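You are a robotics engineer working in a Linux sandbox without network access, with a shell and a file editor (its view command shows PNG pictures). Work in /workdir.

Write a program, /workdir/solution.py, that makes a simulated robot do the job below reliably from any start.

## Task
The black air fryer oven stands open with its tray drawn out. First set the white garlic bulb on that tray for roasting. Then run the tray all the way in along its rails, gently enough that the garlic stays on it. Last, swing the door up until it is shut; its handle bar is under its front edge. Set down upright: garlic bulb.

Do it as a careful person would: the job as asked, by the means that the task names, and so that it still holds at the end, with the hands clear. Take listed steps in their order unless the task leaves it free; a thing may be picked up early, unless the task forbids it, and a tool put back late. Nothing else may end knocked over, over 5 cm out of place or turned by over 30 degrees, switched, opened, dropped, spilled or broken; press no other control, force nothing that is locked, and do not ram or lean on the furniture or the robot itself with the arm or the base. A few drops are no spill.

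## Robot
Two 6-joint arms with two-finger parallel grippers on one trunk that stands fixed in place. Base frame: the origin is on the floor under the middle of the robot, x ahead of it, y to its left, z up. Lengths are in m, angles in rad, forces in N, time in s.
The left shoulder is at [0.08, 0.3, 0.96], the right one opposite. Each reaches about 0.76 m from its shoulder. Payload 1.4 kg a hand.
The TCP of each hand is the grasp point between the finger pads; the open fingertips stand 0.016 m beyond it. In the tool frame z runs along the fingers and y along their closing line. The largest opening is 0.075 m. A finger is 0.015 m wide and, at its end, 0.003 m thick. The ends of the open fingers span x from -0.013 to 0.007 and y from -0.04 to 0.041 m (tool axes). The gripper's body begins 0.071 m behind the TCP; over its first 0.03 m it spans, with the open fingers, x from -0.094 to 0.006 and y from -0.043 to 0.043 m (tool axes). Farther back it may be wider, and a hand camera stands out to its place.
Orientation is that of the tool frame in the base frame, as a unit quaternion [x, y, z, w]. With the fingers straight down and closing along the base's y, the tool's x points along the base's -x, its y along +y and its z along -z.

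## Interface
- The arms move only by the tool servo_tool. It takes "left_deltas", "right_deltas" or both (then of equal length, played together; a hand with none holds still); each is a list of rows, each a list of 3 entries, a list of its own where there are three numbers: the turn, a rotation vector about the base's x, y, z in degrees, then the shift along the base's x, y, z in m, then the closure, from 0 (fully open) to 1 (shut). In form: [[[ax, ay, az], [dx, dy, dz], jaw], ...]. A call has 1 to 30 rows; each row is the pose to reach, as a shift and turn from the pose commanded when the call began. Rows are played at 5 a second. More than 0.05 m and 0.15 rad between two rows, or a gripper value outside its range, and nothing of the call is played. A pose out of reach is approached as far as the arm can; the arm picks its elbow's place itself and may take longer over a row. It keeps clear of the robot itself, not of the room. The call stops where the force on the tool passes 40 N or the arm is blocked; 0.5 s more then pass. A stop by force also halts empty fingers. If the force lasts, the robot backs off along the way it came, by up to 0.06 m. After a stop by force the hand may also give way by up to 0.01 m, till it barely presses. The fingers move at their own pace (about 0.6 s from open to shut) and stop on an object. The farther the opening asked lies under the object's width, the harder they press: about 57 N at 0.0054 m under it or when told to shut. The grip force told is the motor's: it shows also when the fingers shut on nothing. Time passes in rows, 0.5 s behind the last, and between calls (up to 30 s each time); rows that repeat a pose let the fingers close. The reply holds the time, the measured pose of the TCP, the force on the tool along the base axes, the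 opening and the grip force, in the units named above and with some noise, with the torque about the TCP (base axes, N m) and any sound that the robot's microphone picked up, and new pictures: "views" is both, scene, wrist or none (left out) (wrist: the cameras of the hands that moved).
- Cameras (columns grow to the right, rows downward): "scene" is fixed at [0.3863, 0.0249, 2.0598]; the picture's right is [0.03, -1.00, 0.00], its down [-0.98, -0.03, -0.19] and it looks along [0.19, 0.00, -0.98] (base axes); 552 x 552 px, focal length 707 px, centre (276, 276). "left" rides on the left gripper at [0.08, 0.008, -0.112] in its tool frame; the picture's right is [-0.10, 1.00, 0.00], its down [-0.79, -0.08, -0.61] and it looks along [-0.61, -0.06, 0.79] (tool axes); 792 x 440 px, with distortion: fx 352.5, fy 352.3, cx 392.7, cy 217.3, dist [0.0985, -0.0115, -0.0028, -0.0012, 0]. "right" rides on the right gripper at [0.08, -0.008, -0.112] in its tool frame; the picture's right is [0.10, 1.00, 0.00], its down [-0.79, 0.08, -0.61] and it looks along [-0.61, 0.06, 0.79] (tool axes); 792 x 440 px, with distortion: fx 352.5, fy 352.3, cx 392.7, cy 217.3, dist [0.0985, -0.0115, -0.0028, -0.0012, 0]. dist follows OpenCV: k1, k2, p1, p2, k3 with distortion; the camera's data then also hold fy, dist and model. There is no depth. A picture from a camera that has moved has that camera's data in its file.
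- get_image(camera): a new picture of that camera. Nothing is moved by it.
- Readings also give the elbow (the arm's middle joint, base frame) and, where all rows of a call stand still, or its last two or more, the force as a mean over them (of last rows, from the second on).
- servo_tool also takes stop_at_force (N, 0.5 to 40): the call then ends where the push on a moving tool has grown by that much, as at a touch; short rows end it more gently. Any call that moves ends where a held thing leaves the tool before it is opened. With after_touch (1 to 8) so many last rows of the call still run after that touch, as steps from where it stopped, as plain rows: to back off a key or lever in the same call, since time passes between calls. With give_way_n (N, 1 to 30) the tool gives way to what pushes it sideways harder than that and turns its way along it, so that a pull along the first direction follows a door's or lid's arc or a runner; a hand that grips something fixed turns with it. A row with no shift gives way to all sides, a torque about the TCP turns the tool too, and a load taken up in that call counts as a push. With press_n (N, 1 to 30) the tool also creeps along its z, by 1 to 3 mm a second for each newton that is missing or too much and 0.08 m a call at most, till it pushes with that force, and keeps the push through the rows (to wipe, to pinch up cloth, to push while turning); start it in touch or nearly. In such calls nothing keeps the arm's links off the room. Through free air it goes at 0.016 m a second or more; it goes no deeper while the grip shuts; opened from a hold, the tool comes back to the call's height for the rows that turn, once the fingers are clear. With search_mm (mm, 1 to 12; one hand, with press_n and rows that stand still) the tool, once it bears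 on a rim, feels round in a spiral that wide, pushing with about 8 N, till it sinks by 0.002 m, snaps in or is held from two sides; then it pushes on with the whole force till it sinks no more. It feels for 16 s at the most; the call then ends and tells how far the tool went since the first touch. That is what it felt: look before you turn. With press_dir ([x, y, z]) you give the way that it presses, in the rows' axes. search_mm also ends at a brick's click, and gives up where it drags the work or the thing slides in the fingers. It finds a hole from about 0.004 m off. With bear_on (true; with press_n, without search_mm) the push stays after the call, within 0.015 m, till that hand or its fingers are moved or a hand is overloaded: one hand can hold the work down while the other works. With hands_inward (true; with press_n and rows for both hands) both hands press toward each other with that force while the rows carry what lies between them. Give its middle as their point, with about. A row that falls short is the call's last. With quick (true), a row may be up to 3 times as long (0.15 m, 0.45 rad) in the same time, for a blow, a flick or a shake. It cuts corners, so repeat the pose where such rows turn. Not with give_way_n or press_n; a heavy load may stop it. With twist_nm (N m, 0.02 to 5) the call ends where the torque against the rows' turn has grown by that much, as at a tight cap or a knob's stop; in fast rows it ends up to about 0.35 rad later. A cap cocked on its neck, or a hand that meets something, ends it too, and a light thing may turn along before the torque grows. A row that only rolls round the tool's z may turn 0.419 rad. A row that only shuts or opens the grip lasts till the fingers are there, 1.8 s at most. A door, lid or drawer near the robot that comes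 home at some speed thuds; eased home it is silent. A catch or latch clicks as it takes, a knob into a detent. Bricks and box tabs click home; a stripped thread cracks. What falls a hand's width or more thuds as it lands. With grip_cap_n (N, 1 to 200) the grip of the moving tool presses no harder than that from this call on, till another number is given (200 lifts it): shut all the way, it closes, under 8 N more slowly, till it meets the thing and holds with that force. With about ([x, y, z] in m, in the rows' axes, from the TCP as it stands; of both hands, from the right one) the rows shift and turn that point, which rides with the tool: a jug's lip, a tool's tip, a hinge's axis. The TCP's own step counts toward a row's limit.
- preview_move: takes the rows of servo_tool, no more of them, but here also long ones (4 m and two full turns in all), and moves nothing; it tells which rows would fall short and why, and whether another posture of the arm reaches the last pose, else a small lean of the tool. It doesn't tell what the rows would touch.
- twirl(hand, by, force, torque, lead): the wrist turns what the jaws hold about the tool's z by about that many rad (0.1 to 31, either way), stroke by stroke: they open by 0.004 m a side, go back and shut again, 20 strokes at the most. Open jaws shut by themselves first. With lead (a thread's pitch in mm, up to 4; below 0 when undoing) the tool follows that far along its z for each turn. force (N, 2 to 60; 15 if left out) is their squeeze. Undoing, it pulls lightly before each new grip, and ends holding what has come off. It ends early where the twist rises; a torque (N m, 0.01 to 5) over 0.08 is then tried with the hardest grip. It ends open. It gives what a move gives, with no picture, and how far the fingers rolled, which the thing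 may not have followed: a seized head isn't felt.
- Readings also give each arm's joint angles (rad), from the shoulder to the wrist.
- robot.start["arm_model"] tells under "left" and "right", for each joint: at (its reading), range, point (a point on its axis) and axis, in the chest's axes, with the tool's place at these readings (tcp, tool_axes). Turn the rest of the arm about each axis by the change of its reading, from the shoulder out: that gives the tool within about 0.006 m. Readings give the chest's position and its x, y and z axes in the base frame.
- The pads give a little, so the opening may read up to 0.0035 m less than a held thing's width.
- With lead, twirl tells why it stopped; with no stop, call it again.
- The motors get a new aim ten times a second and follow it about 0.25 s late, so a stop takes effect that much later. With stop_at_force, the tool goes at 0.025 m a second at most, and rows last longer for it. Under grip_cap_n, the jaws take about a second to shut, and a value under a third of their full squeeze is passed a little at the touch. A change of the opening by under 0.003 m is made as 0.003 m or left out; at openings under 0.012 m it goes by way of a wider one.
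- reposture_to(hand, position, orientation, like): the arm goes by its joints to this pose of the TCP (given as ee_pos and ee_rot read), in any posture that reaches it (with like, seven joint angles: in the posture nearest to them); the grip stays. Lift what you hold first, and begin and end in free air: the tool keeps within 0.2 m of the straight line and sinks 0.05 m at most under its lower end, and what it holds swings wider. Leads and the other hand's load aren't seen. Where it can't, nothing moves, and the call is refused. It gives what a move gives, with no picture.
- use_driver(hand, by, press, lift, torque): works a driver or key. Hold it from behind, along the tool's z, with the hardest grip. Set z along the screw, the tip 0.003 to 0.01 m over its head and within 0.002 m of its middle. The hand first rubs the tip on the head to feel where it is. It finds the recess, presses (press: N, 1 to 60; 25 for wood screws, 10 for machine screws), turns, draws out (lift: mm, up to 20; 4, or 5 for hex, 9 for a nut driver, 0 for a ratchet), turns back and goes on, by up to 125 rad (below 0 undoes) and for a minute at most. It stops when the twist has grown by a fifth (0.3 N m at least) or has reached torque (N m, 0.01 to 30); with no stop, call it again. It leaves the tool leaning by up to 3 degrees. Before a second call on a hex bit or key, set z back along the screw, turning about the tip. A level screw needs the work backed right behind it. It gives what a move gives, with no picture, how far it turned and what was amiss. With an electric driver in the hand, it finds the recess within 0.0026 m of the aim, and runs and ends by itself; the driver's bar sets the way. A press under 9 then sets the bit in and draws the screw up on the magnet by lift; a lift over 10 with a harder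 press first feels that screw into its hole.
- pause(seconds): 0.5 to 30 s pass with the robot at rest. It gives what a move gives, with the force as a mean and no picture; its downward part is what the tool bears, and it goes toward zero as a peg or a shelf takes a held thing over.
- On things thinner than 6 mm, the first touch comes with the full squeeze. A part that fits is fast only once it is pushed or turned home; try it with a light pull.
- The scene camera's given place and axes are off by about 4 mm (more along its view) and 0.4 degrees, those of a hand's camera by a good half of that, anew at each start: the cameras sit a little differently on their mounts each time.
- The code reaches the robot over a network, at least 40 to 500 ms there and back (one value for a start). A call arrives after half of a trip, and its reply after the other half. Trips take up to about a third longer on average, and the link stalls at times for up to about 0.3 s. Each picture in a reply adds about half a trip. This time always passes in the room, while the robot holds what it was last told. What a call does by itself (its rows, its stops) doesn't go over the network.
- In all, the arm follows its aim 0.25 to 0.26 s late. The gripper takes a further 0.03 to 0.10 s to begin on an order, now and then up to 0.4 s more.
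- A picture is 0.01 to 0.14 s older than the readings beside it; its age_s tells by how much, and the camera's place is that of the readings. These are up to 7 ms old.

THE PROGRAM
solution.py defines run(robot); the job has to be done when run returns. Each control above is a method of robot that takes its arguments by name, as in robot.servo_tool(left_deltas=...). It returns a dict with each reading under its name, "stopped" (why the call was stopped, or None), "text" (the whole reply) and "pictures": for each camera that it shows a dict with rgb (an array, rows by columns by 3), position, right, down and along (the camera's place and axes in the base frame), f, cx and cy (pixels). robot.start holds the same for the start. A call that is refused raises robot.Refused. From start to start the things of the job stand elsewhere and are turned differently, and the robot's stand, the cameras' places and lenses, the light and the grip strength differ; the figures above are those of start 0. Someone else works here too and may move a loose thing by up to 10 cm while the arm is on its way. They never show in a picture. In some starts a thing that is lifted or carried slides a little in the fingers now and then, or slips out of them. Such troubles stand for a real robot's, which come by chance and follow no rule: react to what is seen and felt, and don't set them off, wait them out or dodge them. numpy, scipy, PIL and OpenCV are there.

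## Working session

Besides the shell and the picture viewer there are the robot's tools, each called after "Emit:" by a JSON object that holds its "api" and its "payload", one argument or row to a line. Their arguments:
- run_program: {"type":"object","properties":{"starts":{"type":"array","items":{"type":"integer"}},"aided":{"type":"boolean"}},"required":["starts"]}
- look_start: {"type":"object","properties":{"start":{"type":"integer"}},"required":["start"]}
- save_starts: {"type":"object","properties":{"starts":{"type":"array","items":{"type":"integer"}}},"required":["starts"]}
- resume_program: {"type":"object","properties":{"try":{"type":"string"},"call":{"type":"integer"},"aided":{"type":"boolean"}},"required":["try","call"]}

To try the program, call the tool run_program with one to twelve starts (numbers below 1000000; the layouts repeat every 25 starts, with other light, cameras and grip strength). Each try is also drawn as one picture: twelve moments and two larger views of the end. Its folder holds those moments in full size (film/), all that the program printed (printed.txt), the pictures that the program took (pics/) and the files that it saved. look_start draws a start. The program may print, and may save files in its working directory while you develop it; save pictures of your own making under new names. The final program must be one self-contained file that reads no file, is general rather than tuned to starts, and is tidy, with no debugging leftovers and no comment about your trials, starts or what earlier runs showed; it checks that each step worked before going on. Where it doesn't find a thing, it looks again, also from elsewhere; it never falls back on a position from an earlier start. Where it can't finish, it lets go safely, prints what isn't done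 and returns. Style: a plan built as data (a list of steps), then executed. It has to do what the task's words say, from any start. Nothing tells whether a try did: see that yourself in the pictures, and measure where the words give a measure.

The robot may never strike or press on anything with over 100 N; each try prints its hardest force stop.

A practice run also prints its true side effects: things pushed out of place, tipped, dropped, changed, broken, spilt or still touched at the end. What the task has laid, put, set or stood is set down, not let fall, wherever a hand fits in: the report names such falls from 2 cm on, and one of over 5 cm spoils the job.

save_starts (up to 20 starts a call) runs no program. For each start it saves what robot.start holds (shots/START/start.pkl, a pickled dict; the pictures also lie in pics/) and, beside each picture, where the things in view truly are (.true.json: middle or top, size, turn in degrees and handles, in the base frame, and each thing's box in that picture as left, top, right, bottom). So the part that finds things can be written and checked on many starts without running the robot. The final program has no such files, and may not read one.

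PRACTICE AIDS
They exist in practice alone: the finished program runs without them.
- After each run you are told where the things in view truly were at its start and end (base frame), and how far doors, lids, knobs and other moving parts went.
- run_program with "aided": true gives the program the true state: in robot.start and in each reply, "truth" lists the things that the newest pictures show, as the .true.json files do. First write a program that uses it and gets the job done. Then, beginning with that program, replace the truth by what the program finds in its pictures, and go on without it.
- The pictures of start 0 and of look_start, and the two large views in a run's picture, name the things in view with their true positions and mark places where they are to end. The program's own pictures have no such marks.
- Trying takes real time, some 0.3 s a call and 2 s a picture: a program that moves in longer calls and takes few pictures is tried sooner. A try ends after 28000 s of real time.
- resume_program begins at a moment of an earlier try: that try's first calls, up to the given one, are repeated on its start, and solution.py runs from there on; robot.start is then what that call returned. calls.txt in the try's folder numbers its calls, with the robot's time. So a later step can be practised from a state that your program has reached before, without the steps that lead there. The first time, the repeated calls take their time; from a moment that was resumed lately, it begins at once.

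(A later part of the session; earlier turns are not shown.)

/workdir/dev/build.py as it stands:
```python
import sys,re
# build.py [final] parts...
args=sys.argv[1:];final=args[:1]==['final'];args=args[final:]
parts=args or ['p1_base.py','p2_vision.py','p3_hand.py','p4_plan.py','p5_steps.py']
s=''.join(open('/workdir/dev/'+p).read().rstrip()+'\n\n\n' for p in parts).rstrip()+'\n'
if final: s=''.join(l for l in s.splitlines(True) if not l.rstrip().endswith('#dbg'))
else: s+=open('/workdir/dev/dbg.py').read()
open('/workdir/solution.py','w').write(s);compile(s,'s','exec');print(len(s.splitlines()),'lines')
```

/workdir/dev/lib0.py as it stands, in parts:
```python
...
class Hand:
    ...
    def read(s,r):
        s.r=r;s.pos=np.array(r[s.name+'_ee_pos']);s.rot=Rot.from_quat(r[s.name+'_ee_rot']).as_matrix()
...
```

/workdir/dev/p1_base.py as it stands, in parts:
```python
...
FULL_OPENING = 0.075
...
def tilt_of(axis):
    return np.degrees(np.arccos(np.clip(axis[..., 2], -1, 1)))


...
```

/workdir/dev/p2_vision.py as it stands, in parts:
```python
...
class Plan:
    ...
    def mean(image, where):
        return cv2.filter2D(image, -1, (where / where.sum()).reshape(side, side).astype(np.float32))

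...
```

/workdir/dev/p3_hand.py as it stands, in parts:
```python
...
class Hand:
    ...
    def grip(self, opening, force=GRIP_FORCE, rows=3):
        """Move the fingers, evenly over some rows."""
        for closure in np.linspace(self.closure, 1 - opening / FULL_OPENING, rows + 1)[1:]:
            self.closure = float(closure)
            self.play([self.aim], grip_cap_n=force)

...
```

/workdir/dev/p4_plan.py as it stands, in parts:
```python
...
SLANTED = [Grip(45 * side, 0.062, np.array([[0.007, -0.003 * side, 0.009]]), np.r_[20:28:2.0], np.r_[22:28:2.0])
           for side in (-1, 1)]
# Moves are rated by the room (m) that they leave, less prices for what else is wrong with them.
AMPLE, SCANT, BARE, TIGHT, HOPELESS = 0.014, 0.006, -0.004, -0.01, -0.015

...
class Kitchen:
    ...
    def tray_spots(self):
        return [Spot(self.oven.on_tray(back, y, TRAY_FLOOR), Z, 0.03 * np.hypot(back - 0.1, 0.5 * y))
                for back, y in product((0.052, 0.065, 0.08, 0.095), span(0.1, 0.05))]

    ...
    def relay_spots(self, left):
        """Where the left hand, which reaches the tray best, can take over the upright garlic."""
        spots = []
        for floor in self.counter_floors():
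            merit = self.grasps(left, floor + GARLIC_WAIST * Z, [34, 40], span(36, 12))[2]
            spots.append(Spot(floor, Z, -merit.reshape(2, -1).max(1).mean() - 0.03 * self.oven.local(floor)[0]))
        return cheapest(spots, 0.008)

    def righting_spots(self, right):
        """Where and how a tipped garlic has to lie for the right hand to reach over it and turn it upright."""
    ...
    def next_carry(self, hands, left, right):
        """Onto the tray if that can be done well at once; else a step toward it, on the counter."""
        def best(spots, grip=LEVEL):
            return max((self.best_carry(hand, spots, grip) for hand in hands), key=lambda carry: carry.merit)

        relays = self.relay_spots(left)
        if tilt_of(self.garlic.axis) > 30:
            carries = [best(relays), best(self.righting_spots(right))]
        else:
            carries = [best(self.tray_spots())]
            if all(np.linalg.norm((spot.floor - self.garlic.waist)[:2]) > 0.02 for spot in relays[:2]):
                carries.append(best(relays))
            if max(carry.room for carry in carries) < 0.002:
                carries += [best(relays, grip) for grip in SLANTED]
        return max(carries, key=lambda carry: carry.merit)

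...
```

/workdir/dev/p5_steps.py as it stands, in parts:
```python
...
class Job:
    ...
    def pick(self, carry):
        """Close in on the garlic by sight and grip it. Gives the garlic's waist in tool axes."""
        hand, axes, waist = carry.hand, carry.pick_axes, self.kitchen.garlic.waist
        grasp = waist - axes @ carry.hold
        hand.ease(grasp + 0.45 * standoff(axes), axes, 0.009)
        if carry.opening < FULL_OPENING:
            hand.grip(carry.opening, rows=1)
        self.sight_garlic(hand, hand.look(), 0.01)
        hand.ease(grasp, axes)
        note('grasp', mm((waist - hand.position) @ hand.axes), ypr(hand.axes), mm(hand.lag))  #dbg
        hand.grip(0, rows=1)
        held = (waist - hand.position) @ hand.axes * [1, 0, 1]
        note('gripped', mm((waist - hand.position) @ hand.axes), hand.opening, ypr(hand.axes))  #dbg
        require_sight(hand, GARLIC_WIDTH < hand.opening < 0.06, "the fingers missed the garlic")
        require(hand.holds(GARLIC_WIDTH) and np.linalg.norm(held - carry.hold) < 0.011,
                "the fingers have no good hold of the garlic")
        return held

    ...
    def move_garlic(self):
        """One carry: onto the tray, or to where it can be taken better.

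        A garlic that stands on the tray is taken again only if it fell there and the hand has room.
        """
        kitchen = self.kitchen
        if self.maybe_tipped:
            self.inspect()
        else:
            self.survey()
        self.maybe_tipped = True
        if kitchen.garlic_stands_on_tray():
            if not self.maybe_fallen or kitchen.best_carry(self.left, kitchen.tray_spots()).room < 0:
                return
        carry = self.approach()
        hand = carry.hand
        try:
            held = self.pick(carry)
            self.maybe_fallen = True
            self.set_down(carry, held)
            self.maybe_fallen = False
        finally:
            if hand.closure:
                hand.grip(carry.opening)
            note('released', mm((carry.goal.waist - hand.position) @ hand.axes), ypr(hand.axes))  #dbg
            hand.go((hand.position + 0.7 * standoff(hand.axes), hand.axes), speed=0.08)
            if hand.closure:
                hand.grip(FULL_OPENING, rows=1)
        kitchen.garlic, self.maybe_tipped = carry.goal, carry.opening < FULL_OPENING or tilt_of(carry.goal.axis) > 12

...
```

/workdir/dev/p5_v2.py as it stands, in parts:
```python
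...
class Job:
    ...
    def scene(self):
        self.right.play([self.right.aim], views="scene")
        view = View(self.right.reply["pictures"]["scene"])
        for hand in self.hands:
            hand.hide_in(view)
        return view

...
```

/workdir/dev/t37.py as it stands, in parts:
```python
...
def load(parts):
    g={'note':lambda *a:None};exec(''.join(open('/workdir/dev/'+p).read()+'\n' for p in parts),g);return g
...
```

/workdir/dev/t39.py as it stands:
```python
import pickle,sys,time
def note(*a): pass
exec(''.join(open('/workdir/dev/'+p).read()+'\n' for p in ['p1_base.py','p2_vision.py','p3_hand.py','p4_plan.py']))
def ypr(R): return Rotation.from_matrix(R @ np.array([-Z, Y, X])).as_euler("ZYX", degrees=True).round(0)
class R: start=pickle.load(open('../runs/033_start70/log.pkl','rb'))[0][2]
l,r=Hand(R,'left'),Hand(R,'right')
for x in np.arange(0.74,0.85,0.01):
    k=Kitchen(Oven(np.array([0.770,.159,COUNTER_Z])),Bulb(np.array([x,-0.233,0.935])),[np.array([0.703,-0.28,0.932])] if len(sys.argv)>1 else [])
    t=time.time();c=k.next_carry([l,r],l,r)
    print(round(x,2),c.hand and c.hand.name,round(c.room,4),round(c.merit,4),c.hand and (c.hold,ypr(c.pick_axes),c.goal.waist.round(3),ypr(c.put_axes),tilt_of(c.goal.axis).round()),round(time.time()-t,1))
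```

Emit:
{"api": "run_program", "payload": {
  "starts": [22,44,6,18],
  "aided": true
}}

```text
start 22: the program ran to its end; ended at 288 s after 138 calls; force stops 0; side effects: none; picture: runs/050_start22/film.png
truly, at the start (base frame, m): garlic bulb middle [0.707, -0.277, 0.943], turned -102.0 degrees; air fryer oven tray top [0.745, 0.17, 0.993], turned -90.0 degrees; air fryer oven tray middle [0.745, 0.17, 0.993], slid to 0.17 (shut 0.0, open 0.17); air fryer oven door middle [0.642, 0.17, 0.948], turned to 81.8 degrees (shut 0.0, open 88.0); hulled strawberry middle [0.625, -0.315, 0.932], turned -180.0 degrees; fruit tartlet middle [0.53, 0.4, 0.933]; snack tray middle [0.585, 0.43, 0.925], turned -176.0 degrees; fruit tartlet middle [0.6, 0.43, 0.933]; fruit tartlet middle [0.63, 0.351, 0.932]; can drawer middle [0.744, -0.11, 0.746], slid to 0.0 (shut 0.0, open 0.432)
truly, at the end (base frame, m): garlic bulb middle [0.834, -0.277, 0.943], turned -79.0 degrees; air fryer oven tray top [0.745, 0.17, 0.993], turned -90.0 degrees; air fryer oven tray middle [0.745, 0.17, 0.993], slid to 0.17 (shut 0.0, open 0.17); air fryer oven door middle [0.642, 0.17, 0.948], turned to 81.8 degrees (shut 0.0, open 88.0); fruit tartlet middle [0.53, 0.4, 0.933]; hulled strawberry middle [0.625, -0.315, 0.932], turned -180.0 degrees; snack tray middle [0.585, 0.43, 0.925], turned -176.0 degrees; fruit tartlet middle [0.63, 0.351, 0.932]; fruit tartlet middle [0.6, 0.43, 0.933]
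truly, parts that move: air fryer oven tray slides from 0 (shut) to 170 (open) mm: 170 at the start, 170 to 170 on the way, 170 at the end; air fryer oven door turns from 0 (shut) to 88 (open) degrees: 81.8 at the start, 81.8 to 81.8 on the way, 81.8 at the end; can drawer slides from 0 (shut) to 432 (open) mm: 0 at the start, 0 to 0 on the way, 0 at the end
0 the garlic is not where it was
1 ok
2 the fingers missed the garlic
3 the fingers missed the garlic
4 the garlic is out of reach
5 the garlic is out of reach

start 44: the program ran to its end; ended at 267 s after 114 calls; force stops 0; side effects: none; picture: runs/050_start44/film.png
truly, at the start (base frame, m): garlic bulb middle [0.745, -0.131, 0.943], turned -63.0 degrees; air fryer oven tray top [0.745, 0.17, 0.993], turned -90.0 degrees; air fryer oven tray middle [0.745, 0.17, 0.993], slid to 0.17 (shut 0.0, open 0.17); air fryer oven door middle [0.642, 0.17, 0.948], turned to 81.8 degrees (shut 0.0, open 88.0); fruit tartlet middle [0.53, 0.4, 0.933]; hulled strawberry middle [0.625, -0.198, 0.932], turned -180.0 degrees; snack tray middle [0.585, 0.43, 0.925], turned -176.0 degrees; fruit tartlet middle [0.55, 0.5, 0.933]; fruit tartlet middle [0.6, 0.43, 0.933]; fruit tartlet middle [0.63, 0.351, 0.932]; fruit tartlet middle [0.63, 0.51, 0.933]; can drawer middle [0.744, -0.11, 0.746], slid to 0.0 (shut 0.0, open 0.432)
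truly, at the end (base frame, m): garlic bulb middle [0.841, -0.135, 0.943], turned -48.0 degrees; air fryer oven tray top [0.745, 0.17, 0.993], turned -90.0 degrees; air fryer oven tray middle [0.745, 0.17, 0.993], slid to 0.17 (shut 0.0, open 0.17); air fryer oven door middle [0.642, 0.17, 0.948], turned to 81.8 degrees (shut 0.0, open 88.0); fruit tartlet middle [0.53, 0.4, 0.933]; hulled strawberry middle [0.625, -0.198, 0.932], turned -180.0 degrees; snack tray middle [0.585, 0.43, 0.925], turned -176.0 degrees; fruit tartlet middle [0.63, 0.351, 0.932]; fruit tartlet middle [0.6, 0.43, 0.933]; fruit tartlet middle [0.55, 0.5, 0.933]; fruit tartlet middle [0.63, 0.51, 0.933]
truly, parts that move: air fryer oven tray slides from 0 (shut) to 170 (open) mm: 170 at the start, 170 to 170 on the way, 170 at the end; air fryer oven door turns from 0 (shut) to 88 (open) degrees: 81.8 at the start, 81.8 to 81.8 on the way, 81.8 at the end; can drawer slides from 0 (shut) to 432 (open) mm: 0 at the start, 0 to 0 on the way, 0 at the end; air fryer oven dial turns from 0 (shut) to 270 (open) degrees: 0 at the start, 0 to 0 on the way, 0 at the end
0 the garlic is not where it was
1 ok
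2 the fingers missed the garlic
3 the garlic is out of reach
4 the garlic is out of reach
5 the garlic is out of reach

start 6: the program ran to its end; ended at 241 s after 108 calls; force stops 0; side effects: garlic tipped; picture: runs/050_start6/film.png
truly, at the start (base frame, m): garlic bulb middle [0.703, -0.177, 0.943], turned 38.0 degrees; air fryer oven tray top [0.745, 0.12, 0.993], turned -90.0 degrees; air fryer oven tray middle [0.745, 0.12, 0.993], slid to 0.17 (shut 0.0, open 0.17); air fryer oven door middle [0.642, 0.12, 0.948], turned to 81.8 degrees (shut 0.0, open 88.0); fruit tartlet middle [0.53, 0.35, 0.933]; fruit tartlet middle [0.55, 0.45, 0.933]; snack tray middle [0.585, 0.38, 0.925], turned -176.0 degrees; fruit tartlet middle [0.6, 0.38, 0.933]; fruit tartlet middle [0.63, 0.301, 0.932]; hulled strawberry middle [0.742, -0.33, 0.932], turned -180.0 degrees; fruit tartlet middle [0.63, 0.46, 0.933]; can drawer middle [0.744, -0.16, 0.746], slid to 0.0 (shut 0.0, open 0.432)
truly, at the end (base frame, m): garlic bulb middle [0.755, -0.293, 0.931], turned 135.0 degrees; air fryer oven tray top [0.745, 0.12, 0.993], turned -90.0 degrees; air fryer oven tray middle [0.745, 0.12, 0.993], slid to 0.17 (shut 0.0, open 0.17); air fryer oven door middle [0.642, 0.12, 0.948], turned to 81.8 degrees (shut 0.0, open 88.0); fruit tartlet middle [0.53, 0.35, 0.933]; fruit tartlet middle [0.55, 0.45, 0.933]; snack tray middle [0.585, 0.38, 0.925], turned -176.0 degrees; fruit tartlet middle [0.6, 0.38, 0.933]; fruit tartlet middle [0.63, 0.301, 0.932]; fruit tartlet middle [0.63, 0.46, 0.933]; hulled strawberry middle [0.744, -0.34, 0.932], turned 173.0 degrees
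truly, parts that move: air fryer oven tray slides from 0 (shut) to 170 (open) mm: 170 at the start, 170 to 170 on the way, 170 at the end; air fryer oven door turns from 0 (shut) to 88 (open) degrees: 81.8 at the start, 81.8 to 81.8 on the way, 81.8 at the end; can drawer slides from 0 (shut) to 432 (open) mm: 0 at the start, 0 to 0 on the way, 0 at the end
0 the garlic is not where it was
1 the garlic slipped from the fingers
2 the garlic is not where it was
3 the garlic is not where it was
4 ok
5 tipped

start 18: the program ran to its end; ended at 179 s after 82 calls; force stops 0; side effects: none; picture: runs/050_start18/film.png
truly, at the start (base frame, m): garlic bulb middle [0.705, -0.26, 0.943], turned -83.0 degrees; air fryer oven tray top [0.745, 0.17, 0.993], turned -90.0 degrees; air fryer oven tray middle [0.745, 0.17, 0.993], slid to 0.17 (shut 0.0, open 0.17); air fryer oven door middle [0.642, 0.17, 0.948], turned to 81.8 degrees (shut 0.0, open 88.0); hulled strawberry middle [0.625, -0.349, 0.932], turned -180.0 degrees; fruit tartlet middle [0.53, 0.4, 0.933]; snack tray middle [0.585, 0.43, 0.925], turned -176.0 degrees; fruit tartlet middle [0.6, 0.43, 0.933]; fruit tartlet middle [0.63, 0.351, 0.932]; can drawer middle [0.744, -0.11, 0.746], slid to 0.0 (shut 0.0, open 0.432)
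truly, at the end (base frame, m): garlic bulb middle [0.898, -0.27, 0.943], turned -76.0 degrees; air fryer oven tray top [0.745, 0.17, 0.993], turned -90.0 degrees; air fryer oven tray middle [0.745, 0.17, 0.993], slid to 0.17 (shut 0.0, open 0.17); air fryer oven door middle [0.642, 0.17, 0.948], turned to 81.8 degrees (shut 0.0, open 88.0); fruit tartlet middle [0.53, 0.4, 0.933]; snack tray middle [0.585, 0.43, 0.925], turned -176.0 degrees; hulled strawberry middle [0.625, -0.349, 0.932], turned -180.0 degrees; fruit tartlet middle [0.63, 0.351, 0.932]; fruit tartlet middle [0.6, 0.43, 0.933]
truly, parts that move: air fryer oven tray slides from 0 (shut) to 170 (open) mm: 170 at the start, 170 to 170 on the way, 170 at the end; air fryer oven door turns from 0 (shut) to 88 (open) degrees: 81.8 at the start, 81.8 to 81.8 on the way, 81.8 at the end; can drawer slides from 0 (shut) to 432 (open) mm: 0 at the start, 0 to 0 on the way, 0 at the end
0 ok
1 the garlic is not where it was
2 the garlic is out of reach
3 the garlic is out of reach
4 the garlic is out of reach
5 the garlic is out of reach
```

```bash
cd /workdir; for s in 22 44 6 18; do echo == $s; grep -E "carry!|grasp|gripped|released|TROUBLE|survey|SETTLE|held thing|pick right" runs/050_start$s/notes.txt | sed -e 's/(array.*float64([-0-9.]*))//' | cut -c1-170 | head -42; done
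```

```text
== 22
[3] survey  [ 708.2 -273.7  935. ] 0.676 [([0.707, -0.277, 0.943], 0)]
[4] survey  [ 708.  -274.4  935. ] 0.683 [([0.707, -0.277, 0.943], 0)]
[7] pick right miss [25.9  5.6 -3.8] 0.467 [  2.6  15.9 -54.7] [([0.707, -0.277, 0.943], 0)]
[10] pick right miss [0.3 1.3 0.7] 0.458 [  2.1  17.4 -55.4] [([0.707, -0.277, 0.943], 0)]
[13] pick right miss [-9.2 -2.8  1.6] 0.521 [  2.2  17.7 -55.8] [([0.707, -0.277, 0.943], 0)]
[16] pick right miss [22.2  6.8 -2.1] 0.437 [  2.1  17.8 -55.8] [([0.707, -0.277, 0.943], 0)]
[16] carry! right -0.008 -0.071 [  2.3  18.  -56. ] [ 9.  5. 11.] [  44.4 -433.8   21.6] [ 12.  15. -56.] 3.0
[21] pick right miss [ 4.5 16.5 42.1] 0.204 [  2.5  17.8 -56. ] [([0.682, -0.211, 0.943], 0)]
[24] released [-12.5 -21.7 132.9] [  2.1  20.6 -57.4]
[26] TROUBLE the garlic is not where it was
[28] survey  [ 683.9 -208.   935. ] 0.709 [([0.682, -0.211, 0.943], 0)]
[37] pick right miss [ 2.7 -2.2  1.4] 0.532 [  7.8  18.4 -55.7] [([0.682, -0.211, 0.943], 0)]
[37] carry! right -0.002 -0.046 [  8.4  18.  -56. ] [ 9.  5. 11.] [  44.4 -433.8   21.4] [  3.  16. -56.] 2.0
[42] pick right miss [-0.2 -2.7  2.7] 0.553 [  8.5  18.3 -56.6] [([0.682, -0.211, 0.943], 0)]
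[44] grasp [10.2  7.2 11.6] [  8.3  17.8 -56.2] [ 3.3 -1.7 -4.1]
[45] gripped [12.4 10.2 10.4] 0.047 [  8.5  16.9 -56. ]
[53] released [16.4  5.3 22.8] [  3.2  15.7 -56. ]
[57] survey  [ 804.5 -266.2  935. ] 0.681 [([0.803, -0.269, 0.943], 0)]
[66] pick right miss [18.5 -4.4 -1.6] 0.478 [-6.  18.9 55.5] [([0.803, -0.269, 0.943], 0)]
[66] carry! right 0.004 -0.022 [-13.4  18.   56. ] [ 9. -5. 11.] [ -17.7 -433.8   21. ] [-5.7 18.  56. ] 0.0
[71] pick right miss [-0.2 -0.3  1. ] 0.572 [-13.6  17.9  56.4] [([0.803, -0.269, 0.943], 0)]
[75] grasp [11.3 -8.5 12.2] [-13.3  16.9  56.3] [ -0.8  -0.  -13.2]
[76] gripped [ 8.6 -7.2 11.1] 0.0 [-13.   17.5  56.3]
[79] released [ 10.7 -14.5 -43. ] [-13.1  19.1  54.8]
[81] TROUBLE the fingers missed the garlic
[83] survey  [ 831.7 -274.1  935. ] 0.697 [([0.829, -0.276, 0.943], 0)]
[92] pick right miss [ 14.9 -10.8   5.5] 0.559 [-6.1 14.2 55.6] [([0.829, -0.276, 0.943], 0)]
[95] pick right miss [-3.5  3.  -0.1] 0.48 [-14.3  14.3  55.9] [([0.829, -0.276, 0.943], 0)]
[98] pick right miss [ 0.5 -0.5  0.6] 0.481 [-14.1  13.6  55.9] [([0.829, -0.276, 0.943], 0)]
[101] pick right miss [-1.5  0.3 -0.3] 0.49 [-14.2  13.7  56. ] [([0.829, -0.276, 0.943], 0)]
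[101] carry! right -0.006 -0.063 [-14.1  14.   56. ] [ 9. -5. 11.] [ -17.7 -433.8   21.8] [-5.7 18.  56. ] 4.0
[105] pick right miss [ 0.7 -1.3  3.6] 0.568 [-13.9  14.1  56.1] [([0.829, -0.276, 0.943], 0)]
[108] grasp [12.8 -6.9 27.2] [-13.9  13.8  56.4] [ -3.9  -5.1 -21.3]
[109] gripped [14.6 -5.  26.3] 0.0 [-14.1  14.1  56.6]
[112] released [ 20.5 -13.5 -54.7] [-14.   16.3  55.4]
[114] TROUBLE the fingers missed the garlic
[116] survey  [ 836.7 -275.5  935. ] 0.697 [([0.834, -0.277, 0.943], 0)]
[125] pick right miss [11.8  5.1  6.3] 0.516 [  1.6  13.3 -55.6] [([0.834, -0.277, 0.943], 0)]
[128] pick right miss [ 4.3  1.8 -0.1] 0.511 [  1.7  13.2 -55.9] [([0.834, -0.277, 0.943], 0)]
[128] TROUBLE the garlic is out of reach
[130] survey  [ 836. -275.  935.] 0.704 [([0.834, -0.277, 0.943], 0)]
[136] TROUBLE the garlic is out of reach
== 44
[3] survey  [ 737.8 -143.8  935. ] 0.701 [([0.745, -0.131, 0.943], 0)]
[4] survey  [ 738.2 -143.8  935. ] 0.706 [([0.745, -0.131, 0.943], 0)]
[7] pick right miss [13.6 22.6  0.1] 0.547 [ 21.4  21.2 -54.9] [([0.745, -0.131, 0.943], 0)]
[7] carry! right -0.003 -0.05 [ 21.  18. -56.] [ 9.  5. 11.] [  45.9 -315.2   21.6] [ 19.6  15.  -56. ] 3.0
[11] pick right miss [24.2 36.8 -0.5] 0.294 [ 21.6  17.7 -56.1] [([0.801, -0.059, 0.943], 0)]
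[14] released [ 63.   -8.8 113.4] [ 20.7  14.8 -57. ]
[16] TROUBLE the garlic is not where it was
[18] survey  [793.1 -72.1 935. ] 0.738 [([0.801, -0.059, 0.943], 0)]
[27] pick right miss [ 7.4 14.5  1.1] 0.6 [ 33.   16.6 -55.8] [([0.801, -0.059, 0.943], 0)]
[27] carry! right -0.004 -0.073 [ 33.3  15.  -56. ] [ 9.  5. 11.] [  45.9 -315.2   21.2] [ 28.6  16.  -56. ] 1.0
[32] pick right miss [-0.9  1.8 -3.8] 0.541 [ 33.4  13.9 -56.9] [([0.801, -0.059, 0.943], 0)]
[36] grasp [ 9.9  4.3 15.9] [ 33.3  13.9 -56.4] [  0.1   1.2 -20.1]
[37] gripped [ 8.6  4.6 11.9] 0.046 [ 33.1  12.6 -56.8]
[49] released [12.   5.3 13.6] [ 28.6  15.  -56. ]
[53] survey  [ 818.3 -152.9  935. ] 0.704 [([0.826, -0.14, 0.943], 0)]
[62] pick right miss [13.1  0.9 -2.9] 0.481 [ 3.  14.5 55.6] [([0.826, -0.14, 0.943], 0)]
[65] pick right miss [12.3 -5.1 -3.1] 0.505 [-4.9 13.8 55.7] [([0.826, -0.14, 0.943], 0)]
[68] pick right miss [ 1.7 -2.2 -1.9] 0.581 [-4.9 13.9 55.6] [([0.826, -0.14, 0.943], 0)]
[71] pick right miss [ 4.4 -3.6 -1.5] 0.558 [-4.8 14.  55.9] [([0.826, -0.14, 0.943], 0)]
[71] carry! right -0.009 -0.075 [-5. 14. 56.] [ 9. -5. 11.] [ -13.3 -335.7   21.8] [ 9.9 18.  56. ] 4.0
[75] pick right miss [-1.5 -1.6 -0.5] 0.566 [-5.3 13.7 56.3] [([0.826, -0.14, 0.943], 0)]
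[76] grasp [ 18.3 -26.5  29.6] [-3.8 11.6 57.9] [ -0.2  -6.2 -29.9]
[77] gripped [ 12.7 -11.2  25.5] 0.0 [-4.3 12.8 57.3]
[80] released [-13.2 -61.5 -46.3] [-5.2  9.7 57.7]
[82] TROUBLE the fingers missed the garlic
[84] survey  [ 833.  -147.5  935. ] 0.724 [([0.841, -0.135, 0.943], 0)]
[93] pick right miss [ 5.1 15.6 -3.1] 0.41 [-4.9 14.1 55.5] [([0.841, -0.135, 0.943], 0)]
[93] TROUBLE the garlic is out of reach
[95] survey  [ 833.1 -147.3  935. ] 0.72 [([0.841, -0.135, 0.943], 0)]
[101] TROUBLE the garlic is out of reach
[103] survey  [ 832.9 -147.6  935. ] 0.721 [([0.841, -0.135, 0.943], 0)]
[112] pick right miss [9.4 3.4 0.2] 0.54 [ 26.6  13.4 -56.2] [([0.841, -0.135, 0.943], 0)]
[112] TROUBLE the garlic is out of reach
[114] survey  [ 832.8 -147.6  935. ] 0.717 [([0.841, -0.135, 0.943], 0)]
== 6
[3] survey  [ 694.1 -173.1  935. ] 0.696 [([0.703, -0.177, 0.943], 0)]
[4] survey  [ 694. -173.  935.] 0.696 [([0.703, -0.177, 0.943], 0)]
[7] pick right miss [14.1  0.  -2. ] 0.521 [ 11.7  15.4 -60. ] [([0.703, -0.177, 0.943], 0)]
[7] carry! right -0.002 -0.046 [ 11.3  18.  -56. ] [ 9.  5. 11.] [  42.2 -283.2   21.4] [ 19.6  16.  -56. ] 2.0
[12] pick right miss [  4.7   4.5 -11.8] 0.095 [ 11.8  17.2 -56.3] [([0.732, -0.269, 0.943], 0)]
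[15] released [-15.7 -29.6 143.9] [ 10.9  20.2 -52. ]
[17] TROUBLE the garlic is not where it was
[19] survey  [ 722.9 -264.8  935. ] 0.672 [([0.732, -0.269, 0.943], 0)]
[28] pick right miss [15.6 -0.   1.1] 0.581 [  2.5  18.7 -55.4] [([0.732, -0.269, 0.943], 0)]
[28] carry! right -0.003 -0.049 [  3.1  18.  -56. ] [ 9.  5. 11.] [  42.2 -283.2   21.6] [ 19.6  15.  -56. ] 3.0
[33] pick right miss [ 1.4 -2.2  1.7] 0.536 [  3.3  17.6 -56.2] [([0.732, -0.269, 0.943], 0)]
[37] grasp [12.3  8.9 10.2] [  3.2  16.6 -55.9] [ -2.   -5.1 -20.1]
[38] gripped [11.8 11.3  8.6] 0.047 [  3.5  15.8 -55.9]
    c39 r t72.4 n19 d[ 48.7 104.2  34.1] j1.00 -> [ 737.1 -263.3  961. ] F[-2.2, 0.1, -1.2] w0.0333 g0.1 stopped in row 5 (right hand): the held thing left the tool; the 
[40] SETTLE [ 41.2  97.1 -13.4]
[43] released [-67.6  63.3 101. ] [  4.   16.9 -55.8]
[45] TROUBLE the garlic slipped from the fingers
[47] survey  [ 734.5 -287.3  935. ] 0.562 [([0.744, -0.292, 0.943], 0)]
[56] pick right miss [ 15.3 -20.3  -2.9] 0.23 [-46.8  17.8  55.7] [([0.744, -0.292, 0.943], 0)]
[56] TROUBLE the garlic is not where it was
[58] survey  [ 734.2 -287.3  935. ] 0.561 [([0.744, -0.292, 0.943], 0)]
[67] pick right miss [ 24.2 -17.5   1.2] 0.247 [-46.2  17.9  56.2] [([0.744, -0.292, 0.943], 0)]
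[67] TROUBLE the garlic is not where it was
[69] survey  [ 734.5 -287.3  935. ] 0.561 [([0.744, -0.292, 0.943], 0)]
[78] pick right miss [14.5 -1.2  0.2] 0.522 [  1.2  19.  -55.7] [([0.744, -0.292, 0.943], 0)]
[78] carry! right -0.003 -0.049 [  1.1  18.  -56. ] [ 9.  5. 11.] [  54.2 -403.3   21.6] [ 10.5  15.  -56. ] 3.0
[83] pick right miss [ 2.5 -3.1  3. ] 0.577 [  1.2  17.7 -56.4] [([0.744, -0.292, 0.943], 0)]
[87] grasp [12.1  9.5 10.3] [  1.   15.2 -56.1] [ -4.3  -2.7 -20.6]
[88] gripped [12.9 10.5  9.3] 0.047 [  1.2  14.7 -55.9]
[96] released [20.1  5.7 24.6] [ 10.5  14.4 -56.2]
[100] survey  [ 753.5 -289.3  935. ] 0.65 [([0.755, -0.293, 0.931], 123)]
[106] TROUBLE tipped
[108] survey  [ 754.3 -288.9  935. ] 0.644 [([0.755, -0.293, 0.931], 123)]
== 18
[3] survey  [ 705.5 -259.   935. ] 0.7 [([0.705, -0.26, 0.943], 0)]
[4] survey  [ 705.5 -259.2  935. ] 0.7 [([0.705, -0.26, 0.943], 0)]
[7] pick right miss [ 3.5  0.5 -2.3] 0.557 [  2.8  18.8 -57.1] [([0.705, -0.26, 0.943], 0)]
[7] carry! right -0.001 -0.042 [  3.6  18.  -56. ] [ 9.  5. 11.] [  51.4 -427.5   21.2] [ 12.  17. -56.] 1.0
[12] pick right miss [ 2.5 -1.7 -0.1] 0.503 [  3.9  17.8 -56.2] [([0.705, -0.26, 0.943], 0)]
[15] grasp [10.7  7.6 11.3] [  3.6  16.9 -55.8] [  0.8  -1.9 -11.4]
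[16] gripped [10.8  7.9 11.3] 0.051 [  3.6  16.8 -56. ]
[26] released [14.1  5.6 18.4] [ 12.   16.4 -55.9]
[30] survey  [ 818.8 -263.5  935. ] 0.675 [([0.819, -0.265, 0.943], 0)]
[39] pick right miss [ 6.9  5.2 -2. ] 0.509 [  9.9  16.6 -55.5] [([0.819, -0.265, 0.943], 0)]
[39] carry! right -0.001 -0.043 [ 10.7  17.  -56. ] [ 9.  5. 11.] [ -10.7 -427.5   21.2] [-14.7  18.  -56. ] 1.0
[43] pick right miss [72.  -7.6  1.2] 0.499 [ 10.5  16.5 -56.6] [([0.898, -0.27, 0.943], 0)]
[46] released [ 9.4 39.1 -1.1] [ 11.7  16.4 -55.4]
[48] TROUBLE the garlic is not where it was
[50] survey  [ 897.9 -267.7  935. ] 0.701 [([0.898, -0.27, 0.943], 0)]
[56] TROUBLE the garlic is out of reach
[58] survey  [ 897.8 -267.6  935. ] 0.706 [([0.898, -0.27, 0.943], 0)]
[64] TROUBLE the garlic is out of reach
[66] survey  [ 897.7 -267.7  935. ] 0.703 [([0.898, -0.27, 0.943], 0)]
[72] TROUBLE the garlic is out of reach
[74] survey  [ 897.8 -267.6  935. ] 0.701 [([0.898, -0.27, 0.943], 0)]
[80] TROUBLE the garlic is out of reach
[82] survey  [ 897.9 -267.8  935. ] 0.704 [([0.898, -0.27, 0.943], 0)]
```

```bash
cd /workdir/dev; cat > t41.py <<'E'
import json,glob,numpy as np
P={}
for f in glob.glob('/workdir/shots/*/pics/*scene.true.json')+glob.glob('/workdir/shots/*/*scene.true.json'):
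    s=int(f.split('/')[3]); d=json.load(open(f)); d=d if isinstance(d,list) else d.get('things',d)
    g=[t for t in d if t['name']=='garlic bulb']; o=[t for t in d if t['name']=='air fryer oven door']
    if g: P[s%25]=(np.array(g[0]['centre']),np.array(o[0]['centre']))
print(len(P)); rng=np.random.default_rng(0); R=[]
for s,(g,o) in sorted(P.items()):
    a=rng.uniform(0,2*np.pi,4000); r=rng.uniform(.05,.1,4000); x=g[0]+r*np.cos(a); y=g[1]+r*np.sin(a)
    ok=(y<o[1]-0.174-0.03)
    rad=np.hypot(x-0.08,y+0.3)[ok]; R.append([np.mean(rad>t) for t in (.69,.70,.715,.725,.735,.745,.76)])
    print(s,g[:2],round(np.hypot(g[0]-.08,g[1]+.3),3),np.round(R[-1],2))
print(np.mean(R,0).round(3))
E
python3 t41.py
```

```text
25
0 [ 0.638 -0.131] 0.583 [0. 0. 0. 0. 0. 0. 0.]
1 [ 0.649 -0.245] 0.572 [0. 0. 0. 0. 0. 0. 0.]
2 [ 0.594 -0.178] 0.528 [0. 0. 0. 0. 0. 0. 0.]
3 [ 0.654 -0.121] 0.601 [0.02 0.   0.   0.   0.   0.   0.  ]
4 [ 0.578 -0.167] 0.515 [0. 0. 0. 0. 0. 0. 0.]
5 [ 0.69  -0.201] 0.618 [0.1  0.05 0.   0.   0.   0.   0.  ]
6 [ 0.703 -0.177] 0.635 [0.23 0.15 0.06 0.02 0.   0.   0.  ]
7 [ 0.62  -0.114] 0.571 [0. 0. 0. 0. 0. 0. 0.]
8 [ 0.654 -0.155] 0.592 [0. 0. 0. 0. 0. 0. 0.]
9 [ 0.551 -0.259] 0.473 [0. 0. 0. 0. 0. 0. 0.]
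10 [ 0.649 -0.124] 0.596 [0.01 0.   0.   0.   0.   0.   0.  ]
11 [ 0.62  -0.141] 0.563 [0. 0. 0. 0. 0. 0. 0.]
12 [ 0.659 -0.124] 0.605 [0.04 0.01 0.   0.   0.   0.   0.  ]
13 [ 0.528 -0.202] 0.459 [0. 0. 0. 0. 0. 0. 0.]
14 [ 0.59  -0.261] 0.511 [0. 0. 0. 0. 0. 0. 0.]
15 [ 0.565 -0.219] 0.492 [0. 0. 0. 0. 0. 0. 0.]
16 [ 0.631 -0.217] 0.557 [0. 0. 0. 0. 0. 0. 0.]
17 [ 0.626 -0.231] 0.55 [0. 0. 0. 0. 0. 0. 0.]
18 [ 0.705 -0.26 ] 0.626 [0.15 0.09 0.02 0.   0.   0.   0.  ]
19 [ 0.745 -0.131] 0.686 [0.48 0.43 0.36 0.31 0.26 0.18 0.09]
20 [ 0.535 -0.118] 0.49 [0. 0. 0. 0. 0. 0. 0.]
21 [ 0.564 -0.195] 0.495 [0. 0. 0. 0. 0. 0. 0.]
22 [ 0.707 -0.277] 0.627 [0.16 0.1  0.03 0.   0.   0.   0.  ]
23 [ 0.715 -0.194] 0.644 [0.28 0.2  0.1  0.06 0.02 0.   0.  ]
24 [ 0.652 -0.199] 0.581 [0. 0. 0. 0. 0. 0. 0.]
[0.059 0.041 0.023 0.016 0.011 0.007 0.004]
```

```bash
cd /workdir/dev; python3 - <<'E'
def sub(s,a,b):
    assert s.count(a)==1,(s.count(a),a)
    return s.replace(a,b)
s=open('p4_plan.py').read()
a=s.index('        relays = self.relay_spots(left)\n'); b=s.index('        return max(carries, key=')
s=s[:a]+'''        halfway = relays = self.relay_spots(left)
        if tilt_of(self.garlic.axis) > 30:
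            halfway = self.righting_spots(right)
            carries = [best(relays), best(halfway)]
        else:
            carries = [best(self.tray_spots())]
            if all(np.linalg.norm((spot.floor - self.garlic.waist)[:2]) > 0.02 for spot in relays[:2]):
                carries.append(best(relays))
        if all(np.linalg.norm(self.garlic.waist - hand.column) > FAR for hand in (left, right)):
            carries += [best(halfway, grip) for grip in SLANTED]
'''+s[b:]
s=sub(s,'''           for side in (-1, 1)]
''','''           for side in (-1, 1)]
FAR = 0.7  # from an arm's column: beyond this a level hand runs out of reach
''')
open('p4_plan.py','w').write(s)
s=open('p5_steps.py').read()
s=sub(s,'''        if carry.opening < FULL_OPENING:
            hand.grip(carry.opening, rows=1)
''','''        hand.grip(carry.opening, rows=1)
''')
s=sub(s,'''            if hand.closure:
                hand.grip(FULL_OPENING, rows=1)
''','''            hand.grip(FULL_OPENING, rows=1)
''')
open('p5_steps.py','w').write(s)
E
sed -n 1,25p p4_plan.py; sed -n '/def pick/,/def garlic_on_tray/p' p5_steps.py | grep -v '#dbg'; python3 t39.py b; grep -n "GRIP_FORCE" p*_base.py p3_hand.py p4_plan.py p5_steps.py
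```

```text
# ---------------------------------------------------------------- planning

Spot = namedtuple("Spot", "floor axis price")
Grip = namedtuple("Grip", "roll opening holds pick_pitches put_pitches")
Carry = namedtuple("Carry", "merit room hand opening hold pick_axes goal put_axes")

# The ways to take the garlic: the hand's roll and opening, where the garlic's waist may lie in it, and its pitches.
# The camera under the hand has to clear the counter. Shallow holds let it do so with a flatter hand,
# which reaches farther; a slanted hand, with the camera swung aside, reaches farthest.
LEVEL = Grip(0, FULL_OPENING, np.array([[-0.002, 0, 0.005], [0.003, 0, 0.008], [0.006, 0, 0.011]]),
             np.r_[24:46:2.0, 46:134:4.0], np.r_[0:20:4.0, 20:46:2.0, 46:90:4.0])
DEEP = LEVEL._replace(holds=LEVEL.holds[:1])
SLANTED = [Grip(45 * side, 0.062, np.array([[0.007, -0.003 * side, 0.009]]), np.r_[20:28:2.0], np.r_[22:28:2.0])
           for side in (-1, 1)]
FAR = 0.7  # from an arm's column: beyond this a level hand runs out of reach
# Moves are rated by the room (m) that they leave, less prices for what else is wrong with them.
AMPLE, SCANT, BARE, TIGHT, HOPELESS = 0.014, 0.006, -0.004, -0.01, -0.015


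def box_distance(coordinates, low, high):
    beyond = [np.maximum(a - values, values - b) for values, a, b in zip(coordinates, low, high)]
    return np.sqrt(sum(np.maximum(part, 0) ** 2 for part in beyond)) + np.minimum(np.maximum.reduce(beyond), 0)


def standoff(axes):
    def pick(self, carry):
        """Close in on the garlic by sight and grip it. Gives the garlic's waist in tool axes."""
        hand, axes, waist = carry.hand, carry.pick_axes, self.kitchen.garlic.waist
        grasp = waist - axes @ carry.hold
        hand.ease(grasp + 0.45 * standoff(axes), axes, 0.009)
        hand.grip(carry.opening, rows=1)
        self.sight_garlic(hand, hand.look(), 0.01)
        hand.ease(grasp, axes)
        hand.grip(0, rows=1)
        held = (waist - hand.position) @ hand.axes * [1, 0, 1]
        require_sight(hand, GARLIC_WIDTH < hand.opening < 0.06, "the fingers missed the garlic")
        require(hand.holds(GARLIC_WIDTH) and np.linalg.norm(held - carry.hold) < 0.011,
                "the fingers have no good hold of the garlic")
        return held

    def lower(self, hand, position):
        """Lower the hand toward a position, and on till the garlic in it stands firm."""
        hand.nudge(position + 0.012 * Z - hand.position, speed=0.04)
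        heights = [hand.position[2]]
        for _ in range(14):
            require(hand.holds(STEM_WIDTH), "the garlic slipped from the fingers")
            hand.nudge(-0.0035 * Z)
            heights.append(hand.position[2])
            if len(heights) > 2 and heights[-3] - heights[-1] < 0.0018 and hand.lag[2] < -0.006:
                break
        hand.nudge(hand.lag * [0, 0, -0.6])

    def set_down(self, carry, held):
        """Carry the garlic to its goal; take it back if it slides in the fingers or the way is barred twice."""
        hand, start, gripped = carry.hand, carry.hand.pose, carry.hand.opening
        end = goal = Pose(carry.goal.waist - carry.put_axes @ held, carry.put_axes)
        here = Pose(start.position + 0.025 * Z, start.axes)
        for stops in range(4):
            above = Pose(end.position + 0.025 * Z, end.axes)
            arrived = hand.go(here, *self.kitchen.way(hand, here, above, 0.028, held), above, speed=0.12)
            require(hand.holds(STEM_WIDTH), "the garlic slipped from the fingers")
            if arrived:
                break
            here, end = hand.pose, goal if stops == 0 and hand.holds(GARLIC_WIDTH) else start
        self.lower(hand, end.position)
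        require(hand.holds(gripped - 0.005), "the garlic slid in the fingers")
        require(end is goal, "the garlic did not get to its place")

    def move_garlic(self):
        """One carry: onto the tray, or to where it can be taken better.

        A garlic that stands on the tray is taken again only if it fell there and the hand has room.
        """
        kitchen = self.kitchen
        if self.maybe_tipped:
            self.inspect()
        else:
            self.survey()
        self.maybe_tipped = True
        if kitchen.garlic_stands_on_tray():
            if not self.maybe_fallen or kitchen.best_carry(self.left, kitchen.tray_spots()).room < 0:
                return
        carry = self.approach()
        hand = carry.hand
        try:
            held = self.pick(carry)
            self.maybe_fallen = True
            self.set_down(carry, held)
            self.maybe_fallen = False
        finally:
            if hand.closure:
                hand.grip(carry.opening)
            hand.go((hand.position + 0.7 * standoff(hand.axes), hand.axes), speed=0.08)
            hand.grip(FULL_OPENING, rows=1)
        kitchen.garlic, self.maybe_tipped = carry.goal, carry.opening < FULL_OPENING or tilt_of(carry.goal.axis) > 12

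    def garlic_on_tray(self):
0.74 right 0.0064 0.0005 (array([0.003, 0.   , 0.008]), array([22., 32.,  0.]), array([ 0.541, -0.131,  0.935]), array([19., 32.,  0.]), np.float64(0.0)) 0.7
0.75 right 0.0078 -0.001 (array([0.006, 0.   , 0.011]), array([14., 30., -0.]), array([ 0.541, -0.131,  0.935]), array([19., 30.,  0.]), np.float64(0.0)) 0.7
0.76 right 0.0033 -0.0106 (array([0.003, 0.   , 0.008]), array([ 5., 30.,  0.]), array([ 0.541, -0.131,  0.935]), array([19., 30.,  0.]), np.float64(0.0)) 0.7
0.77 right 0.0017 -0.0199 (array([0.006, 0.   , 0.011]), array([ 5., 28.,  0.]), array([ 0.541, -0.131,  0.935]), array([19., 28.,  0.]), np.float64(0.0)) 0.7
0.78 right 0.0049 -0.0205 (array([0.007, 0.003, 0.009]), array([ 13.,  26., -45.]), array([ 0.541, -0.131,  0.935]), array([ 19.,  26., -45.]), np.float64(0.0)) 0.7
0.79 right 0.004 -0.0244 (array([0.007, 0.003, 0.009]), array([ 13.,  24., -45.]), array([ 0.541, -0.131,  0.935]), array([ 19.,  24., -45.]), np.float64(0.0)) 0.8
0.8 right 0.0007 -0.0382 (array([0.007, 0.003, 0.009]), array([ 13.,  22., -45.]), array([ 0.541, -0.131,  0.935]), array([ 19.,  22., -45.]), np.float64(0.0)) 0.7
0.81 right -0.0049 -0.0611 (array([0.007, 0.003, 0.009]), array([  5.,  20., -45.]), array([ 0.541, -0.131,  0.935]), array([ 19.,  22., -45.]), np.float64(2.0)) 0.3
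0.82 right -0.0082 -0.0747 (array([0.007, 0.003, 0.009]), array([ 13.,  20., -45.]), array([ 0.541, -0.131,  0.935]), array([ 19.,  22., -45.]), np.float64(2.0)) 0.3
0.83 None -inf -inf None 0.2
0.84 None -inf -inf None 0.2
p1_base.py:40:GRIP_FORCE = 20
p3_hand.py:197:    def grip(self, opening, force=GRIP_FORCE, rows=3):
```

```bash
cd /workdir; head -3 runs/040_start93/notes.txt | cut -c1-150; head -30 runs/038_start93/calls.txt | tr '\n' ';'; cd dev; python3 build.py
```

```text
[0] resumed ['stopped', 'text', 'time', 'left_ee_pos', 'left_ee_rot', 'left_wrist_force', 'left_mean force', 'left_moment', 'left_gripper_width', 'lef
    c1 r t27.2 n13 d[-337.8  -61.3   29.2] j0.00 -> [ 332.4 -278.3 1027.7] F[1.9, 1.5, 2.2] w0.075 g0.0  
    c2 r t28.0 n1 d[0. 0. 0.] j0.00 -> [ 332.4 -278.4 1027.7] F[2.6, 1.0, 1.9] w0.075 g0.1  
1 3.2 s servo_tool;2 6.2 s servo_tool;3 6.9 s servo_tool;4 12.4 s servo_tool;5 13.1 s servo_tool;6 13.9 s servo_tool;7 18.1 s servo_tool;8 18.9 s servo_tool;9 22.9 s servo_tool;10 23.7 s servo_tool;11 24.5 s servo_tool;12 28.2 s servo_tool;13 29.0 s servo_tool;14 29.8 s servo_tool;15 41.4 s servo_tool;16 42.2 s servo_tool;17 43.0 s servo_tool;18 47.6 s servo_tool;19 48.4 s servo_tool;20 49.2 s servo_tool;21 54.0 s servo_tool;22 54.7 s servo_tool;23 55.5 s servo_tool;24 60.3 s servo_tool;25 61.0 s servo_tool;26 61.8 s servo_tool;27 64.6 s servo_tool;28 65.5 s servo_tool;29 66.3 s servo_tool;30 67.1 s servo_tool;1428 lines
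```

Emit:
{"api": "resume_program", "payload": {
  "try": "038_start93",
  "call": 6,
  "aided": true
}}

```text
start 93: the program ran to its end; ended at 245 s after 127 calls; force stops 0; side effects: none; picture: runs/051_start93/film.png
truly, at the start (base frame, m): garlic bulb middle [0.705, -0.26, 0.943], turned -83.0 degrees; air fryer oven tray top [0.745, 0.17, 0.993], turned -90.0 degrees; air fryer oven tray middle [0.745, 0.17, 0.993], slid to 0.17 (shut 0.0, open 0.17); air fryer oven door middle [0.642, 0.17, 0.948], turned to 81.8 degrees (shut 0.0, open 88.0); hulled strawberry middle [0.625, -0.349, 0.932], turned -180.0 degrees; fruit tartlet middle [0.53, 0.4, 0.933]; snack tray middle [0.585, 0.43, 0.925], turned -176.0 degrees; fruit tartlet middle [0.55, 0.5, 0.933]; fruit tartlet middle [0.6, 0.43, 0.933]; fruit tartlet middle [0.63, 0.351, 0.932]; fruit tartlet middle [0.63, 0.51, 0.933]; can drawer middle [0.744, -0.11, 0.746], slid to 0.0 (shut 0.0, open 0.432)
truly, at the end (base frame, m): air fryer oven door middle [0.769, 0.17, 1.066], turned to 0.0 degrees (shut 0.0, open 88.0); fruit tartlet middle [0.53, 0.4, 0.933]; snack tray middle [0.585, 0.43, 0.925], turned -176.0 degrees; hulled strawberry middle [0.625, -0.349, 0.932], turned -180.0 degrees; fruit tartlet middle [0.63, 0.35, 0.933]; fruit tartlet middle [0.6, 0.43, 0.933]; fruit tartlet middle [0.55, 0.5, 0.933]; fruit tartlet middle [0.63, 0.51, 0.933]
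truly, parts that move: air fryer oven tray slides from 0 (shut) to 170 (open) mm: 170 at the start, -0 to 170 on the way, 0 at the end; air fryer oven door turns from 0 (shut) to 88 (open) degrees: 81.8 at the start, -0 to 81.9 on the way, 0 at the end; can drawer slides from 0 (shut) to 432 (open) mm: 0 at the start, 0 to 0 on the way, 0 at the end; air fryer oven dial turns from 0 (shut) to 270 (open) degrees: 0 at the start, 0 to 0 on the way, 0 at the end; utensil top drawer slides from 0 (shut) to 432 (open) mm: 0 at the start, 0 to 0 on the way, 0 at the end
Done.
```

Emit:
{"api": "resume_program", "payload": {
  "try": "049_start31",
  "call": 49,
  "aided": true
}}

```text
start 31: the program ran to its end; ended at 642 s after 187 calls; force stops 0; side effects: none; picture: runs/052_start31/film.png
truly, at the start (base frame, m): garlic bulb middle [0.703, -0.177, 0.943], turned 38.0 degrees; air fryer oven tray top [0.745, 0.12, 0.993], turned -90.0 degrees; air fryer oven tray middle [0.745, 0.12, 0.993], slid to 0.17 (shut 0.0, open 0.17); air fryer oven door middle [0.642, 0.12, 0.948], turned to 81.8 degrees (shut 0.0, open 88.0); fruit tartlet middle [0.53, 0.35, 0.933]; fruit tartlet middle [0.55, 0.45, 0.933]; snack tray middle [0.585, 0.38, 0.925], turned -176.0 degrees; fruit tartlet middle [0.6, 0.38, 0.933]; fruit tartlet middle [0.63, 0.301, 0.932]; hulled strawberry middle [0.742, -0.33, 0.932], turned -180.0 degrees; fruit tartlet middle [0.63, 0.46, 0.933]; can drawer middle [0.744, -0.16, 0.746], slid to 0.0 (shut 0.0, open 0.432)
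truly, at the end (base frame, m): garlic bulb middle [0.809, -0.126, 0.943], turned 41.0 degrees; air fryer oven tray top [0.745, 0.12, 0.993], turned -90.0 degrees; air fryer oven tray middle [0.745, 0.12, 0.993], slid to 0.17 (shut 0.0, open 0.17); air fryer oven door middle [0.642, 0.12, 0.948], turned to 81.8 degrees (shut 0.0, open 88.0); fruit tartlet middle [0.53, 0.35, 0.933]; fruit tartlet middle [0.55, 0.45, 0.933]; snack tray middle [0.585, 0.38, 0.925], turned -176.0 degrees; fruit tartlet middle [0.6, 0.38, 0.933]; fruit tartlet middle [0.63, 0.301, 0.932]; fruit tartlet middle [0.63, 0.46, 0.933]; hulled strawberry middle [0.742, -0.33, 0.932], turned -180.0 degrees
truly, parts that move: air fryer oven tray slides from 0 (shut) to 170 (open) mm: 170 at the start, 170 to 170 on the way, 170 at the end; air fryer oven door turns from 0 (shut) to 88 (open) degrees: 81.8 at the start, 81.8 to 81.8 on the way, 81.8 at the end; can drawer slides from 0 (shut) to 432 (open) mm: 0 at the start, 0 to 0 on the way, 0 at the end; air fryer oven dial turns from 0 (shut) to 270 (open) degrees: 0 at the start, 0 to 0 on the way, 0 at the end
Trying to set the garlic upright on the tray: the garlic is out of reach.
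Trying to set the garlic upright on the tray: the garlic is out of reach.
Trying to set the garlic upright on the tray: the garlic is out of reach.
Trying to set the garlic upright on the tray: the garlic is out of reach.
Trying to set the garlic upright on the tray: the garlic is out of reach.
Trying to set the garlic upright on the tray: the garlic is out of reach.
Trying to set the garlic upright on the tray: the garlic is out of reach.
Trying to set the garlic upright on the tray: the garlic is out of reach.
Trying to set the garlic upright on the tray: the garlic is out of reach.
Trying to set the garlic upright on the tray: the garlic is out of reach.
Trying to set the garlic upright on the tray: the garlic is out of reach.
Trying to set the garlic upright on the tray: the garlic is out of reach.
Trying to set the garlic upright on the tray: the garlic is out of reach.
Trying to set the garlic upright on the tray: the garlic is out of reach.
Trying to set the garlic upright on the tray: the garlic is out of reach.
Trying to set the garlic upright on the tray: the garlic is out of reach.
Trying to set the garlic upright on the tray: the garlic is out of reach.
Trying to set the garlic upright on the tray: the garlic is out of reach.
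Trying to set the garlic upright on the tray: the garlic is out of reach.
Trying to set the garlic upright on the tray: the garlic is out of reach.
Trying to set the garlic upright on the tray: the garlic is out of reach.
Trying to set the garlic upright on the tray: the garlic is out of reach.
Trying to set the garlic upright on the tray: the garlic is out of reach.
Trying to set the garlic upright on the tray: the garlic is out of reach.
Not done: set the garlic upright on the tray; run the tray all the way in; swing the door shut
```

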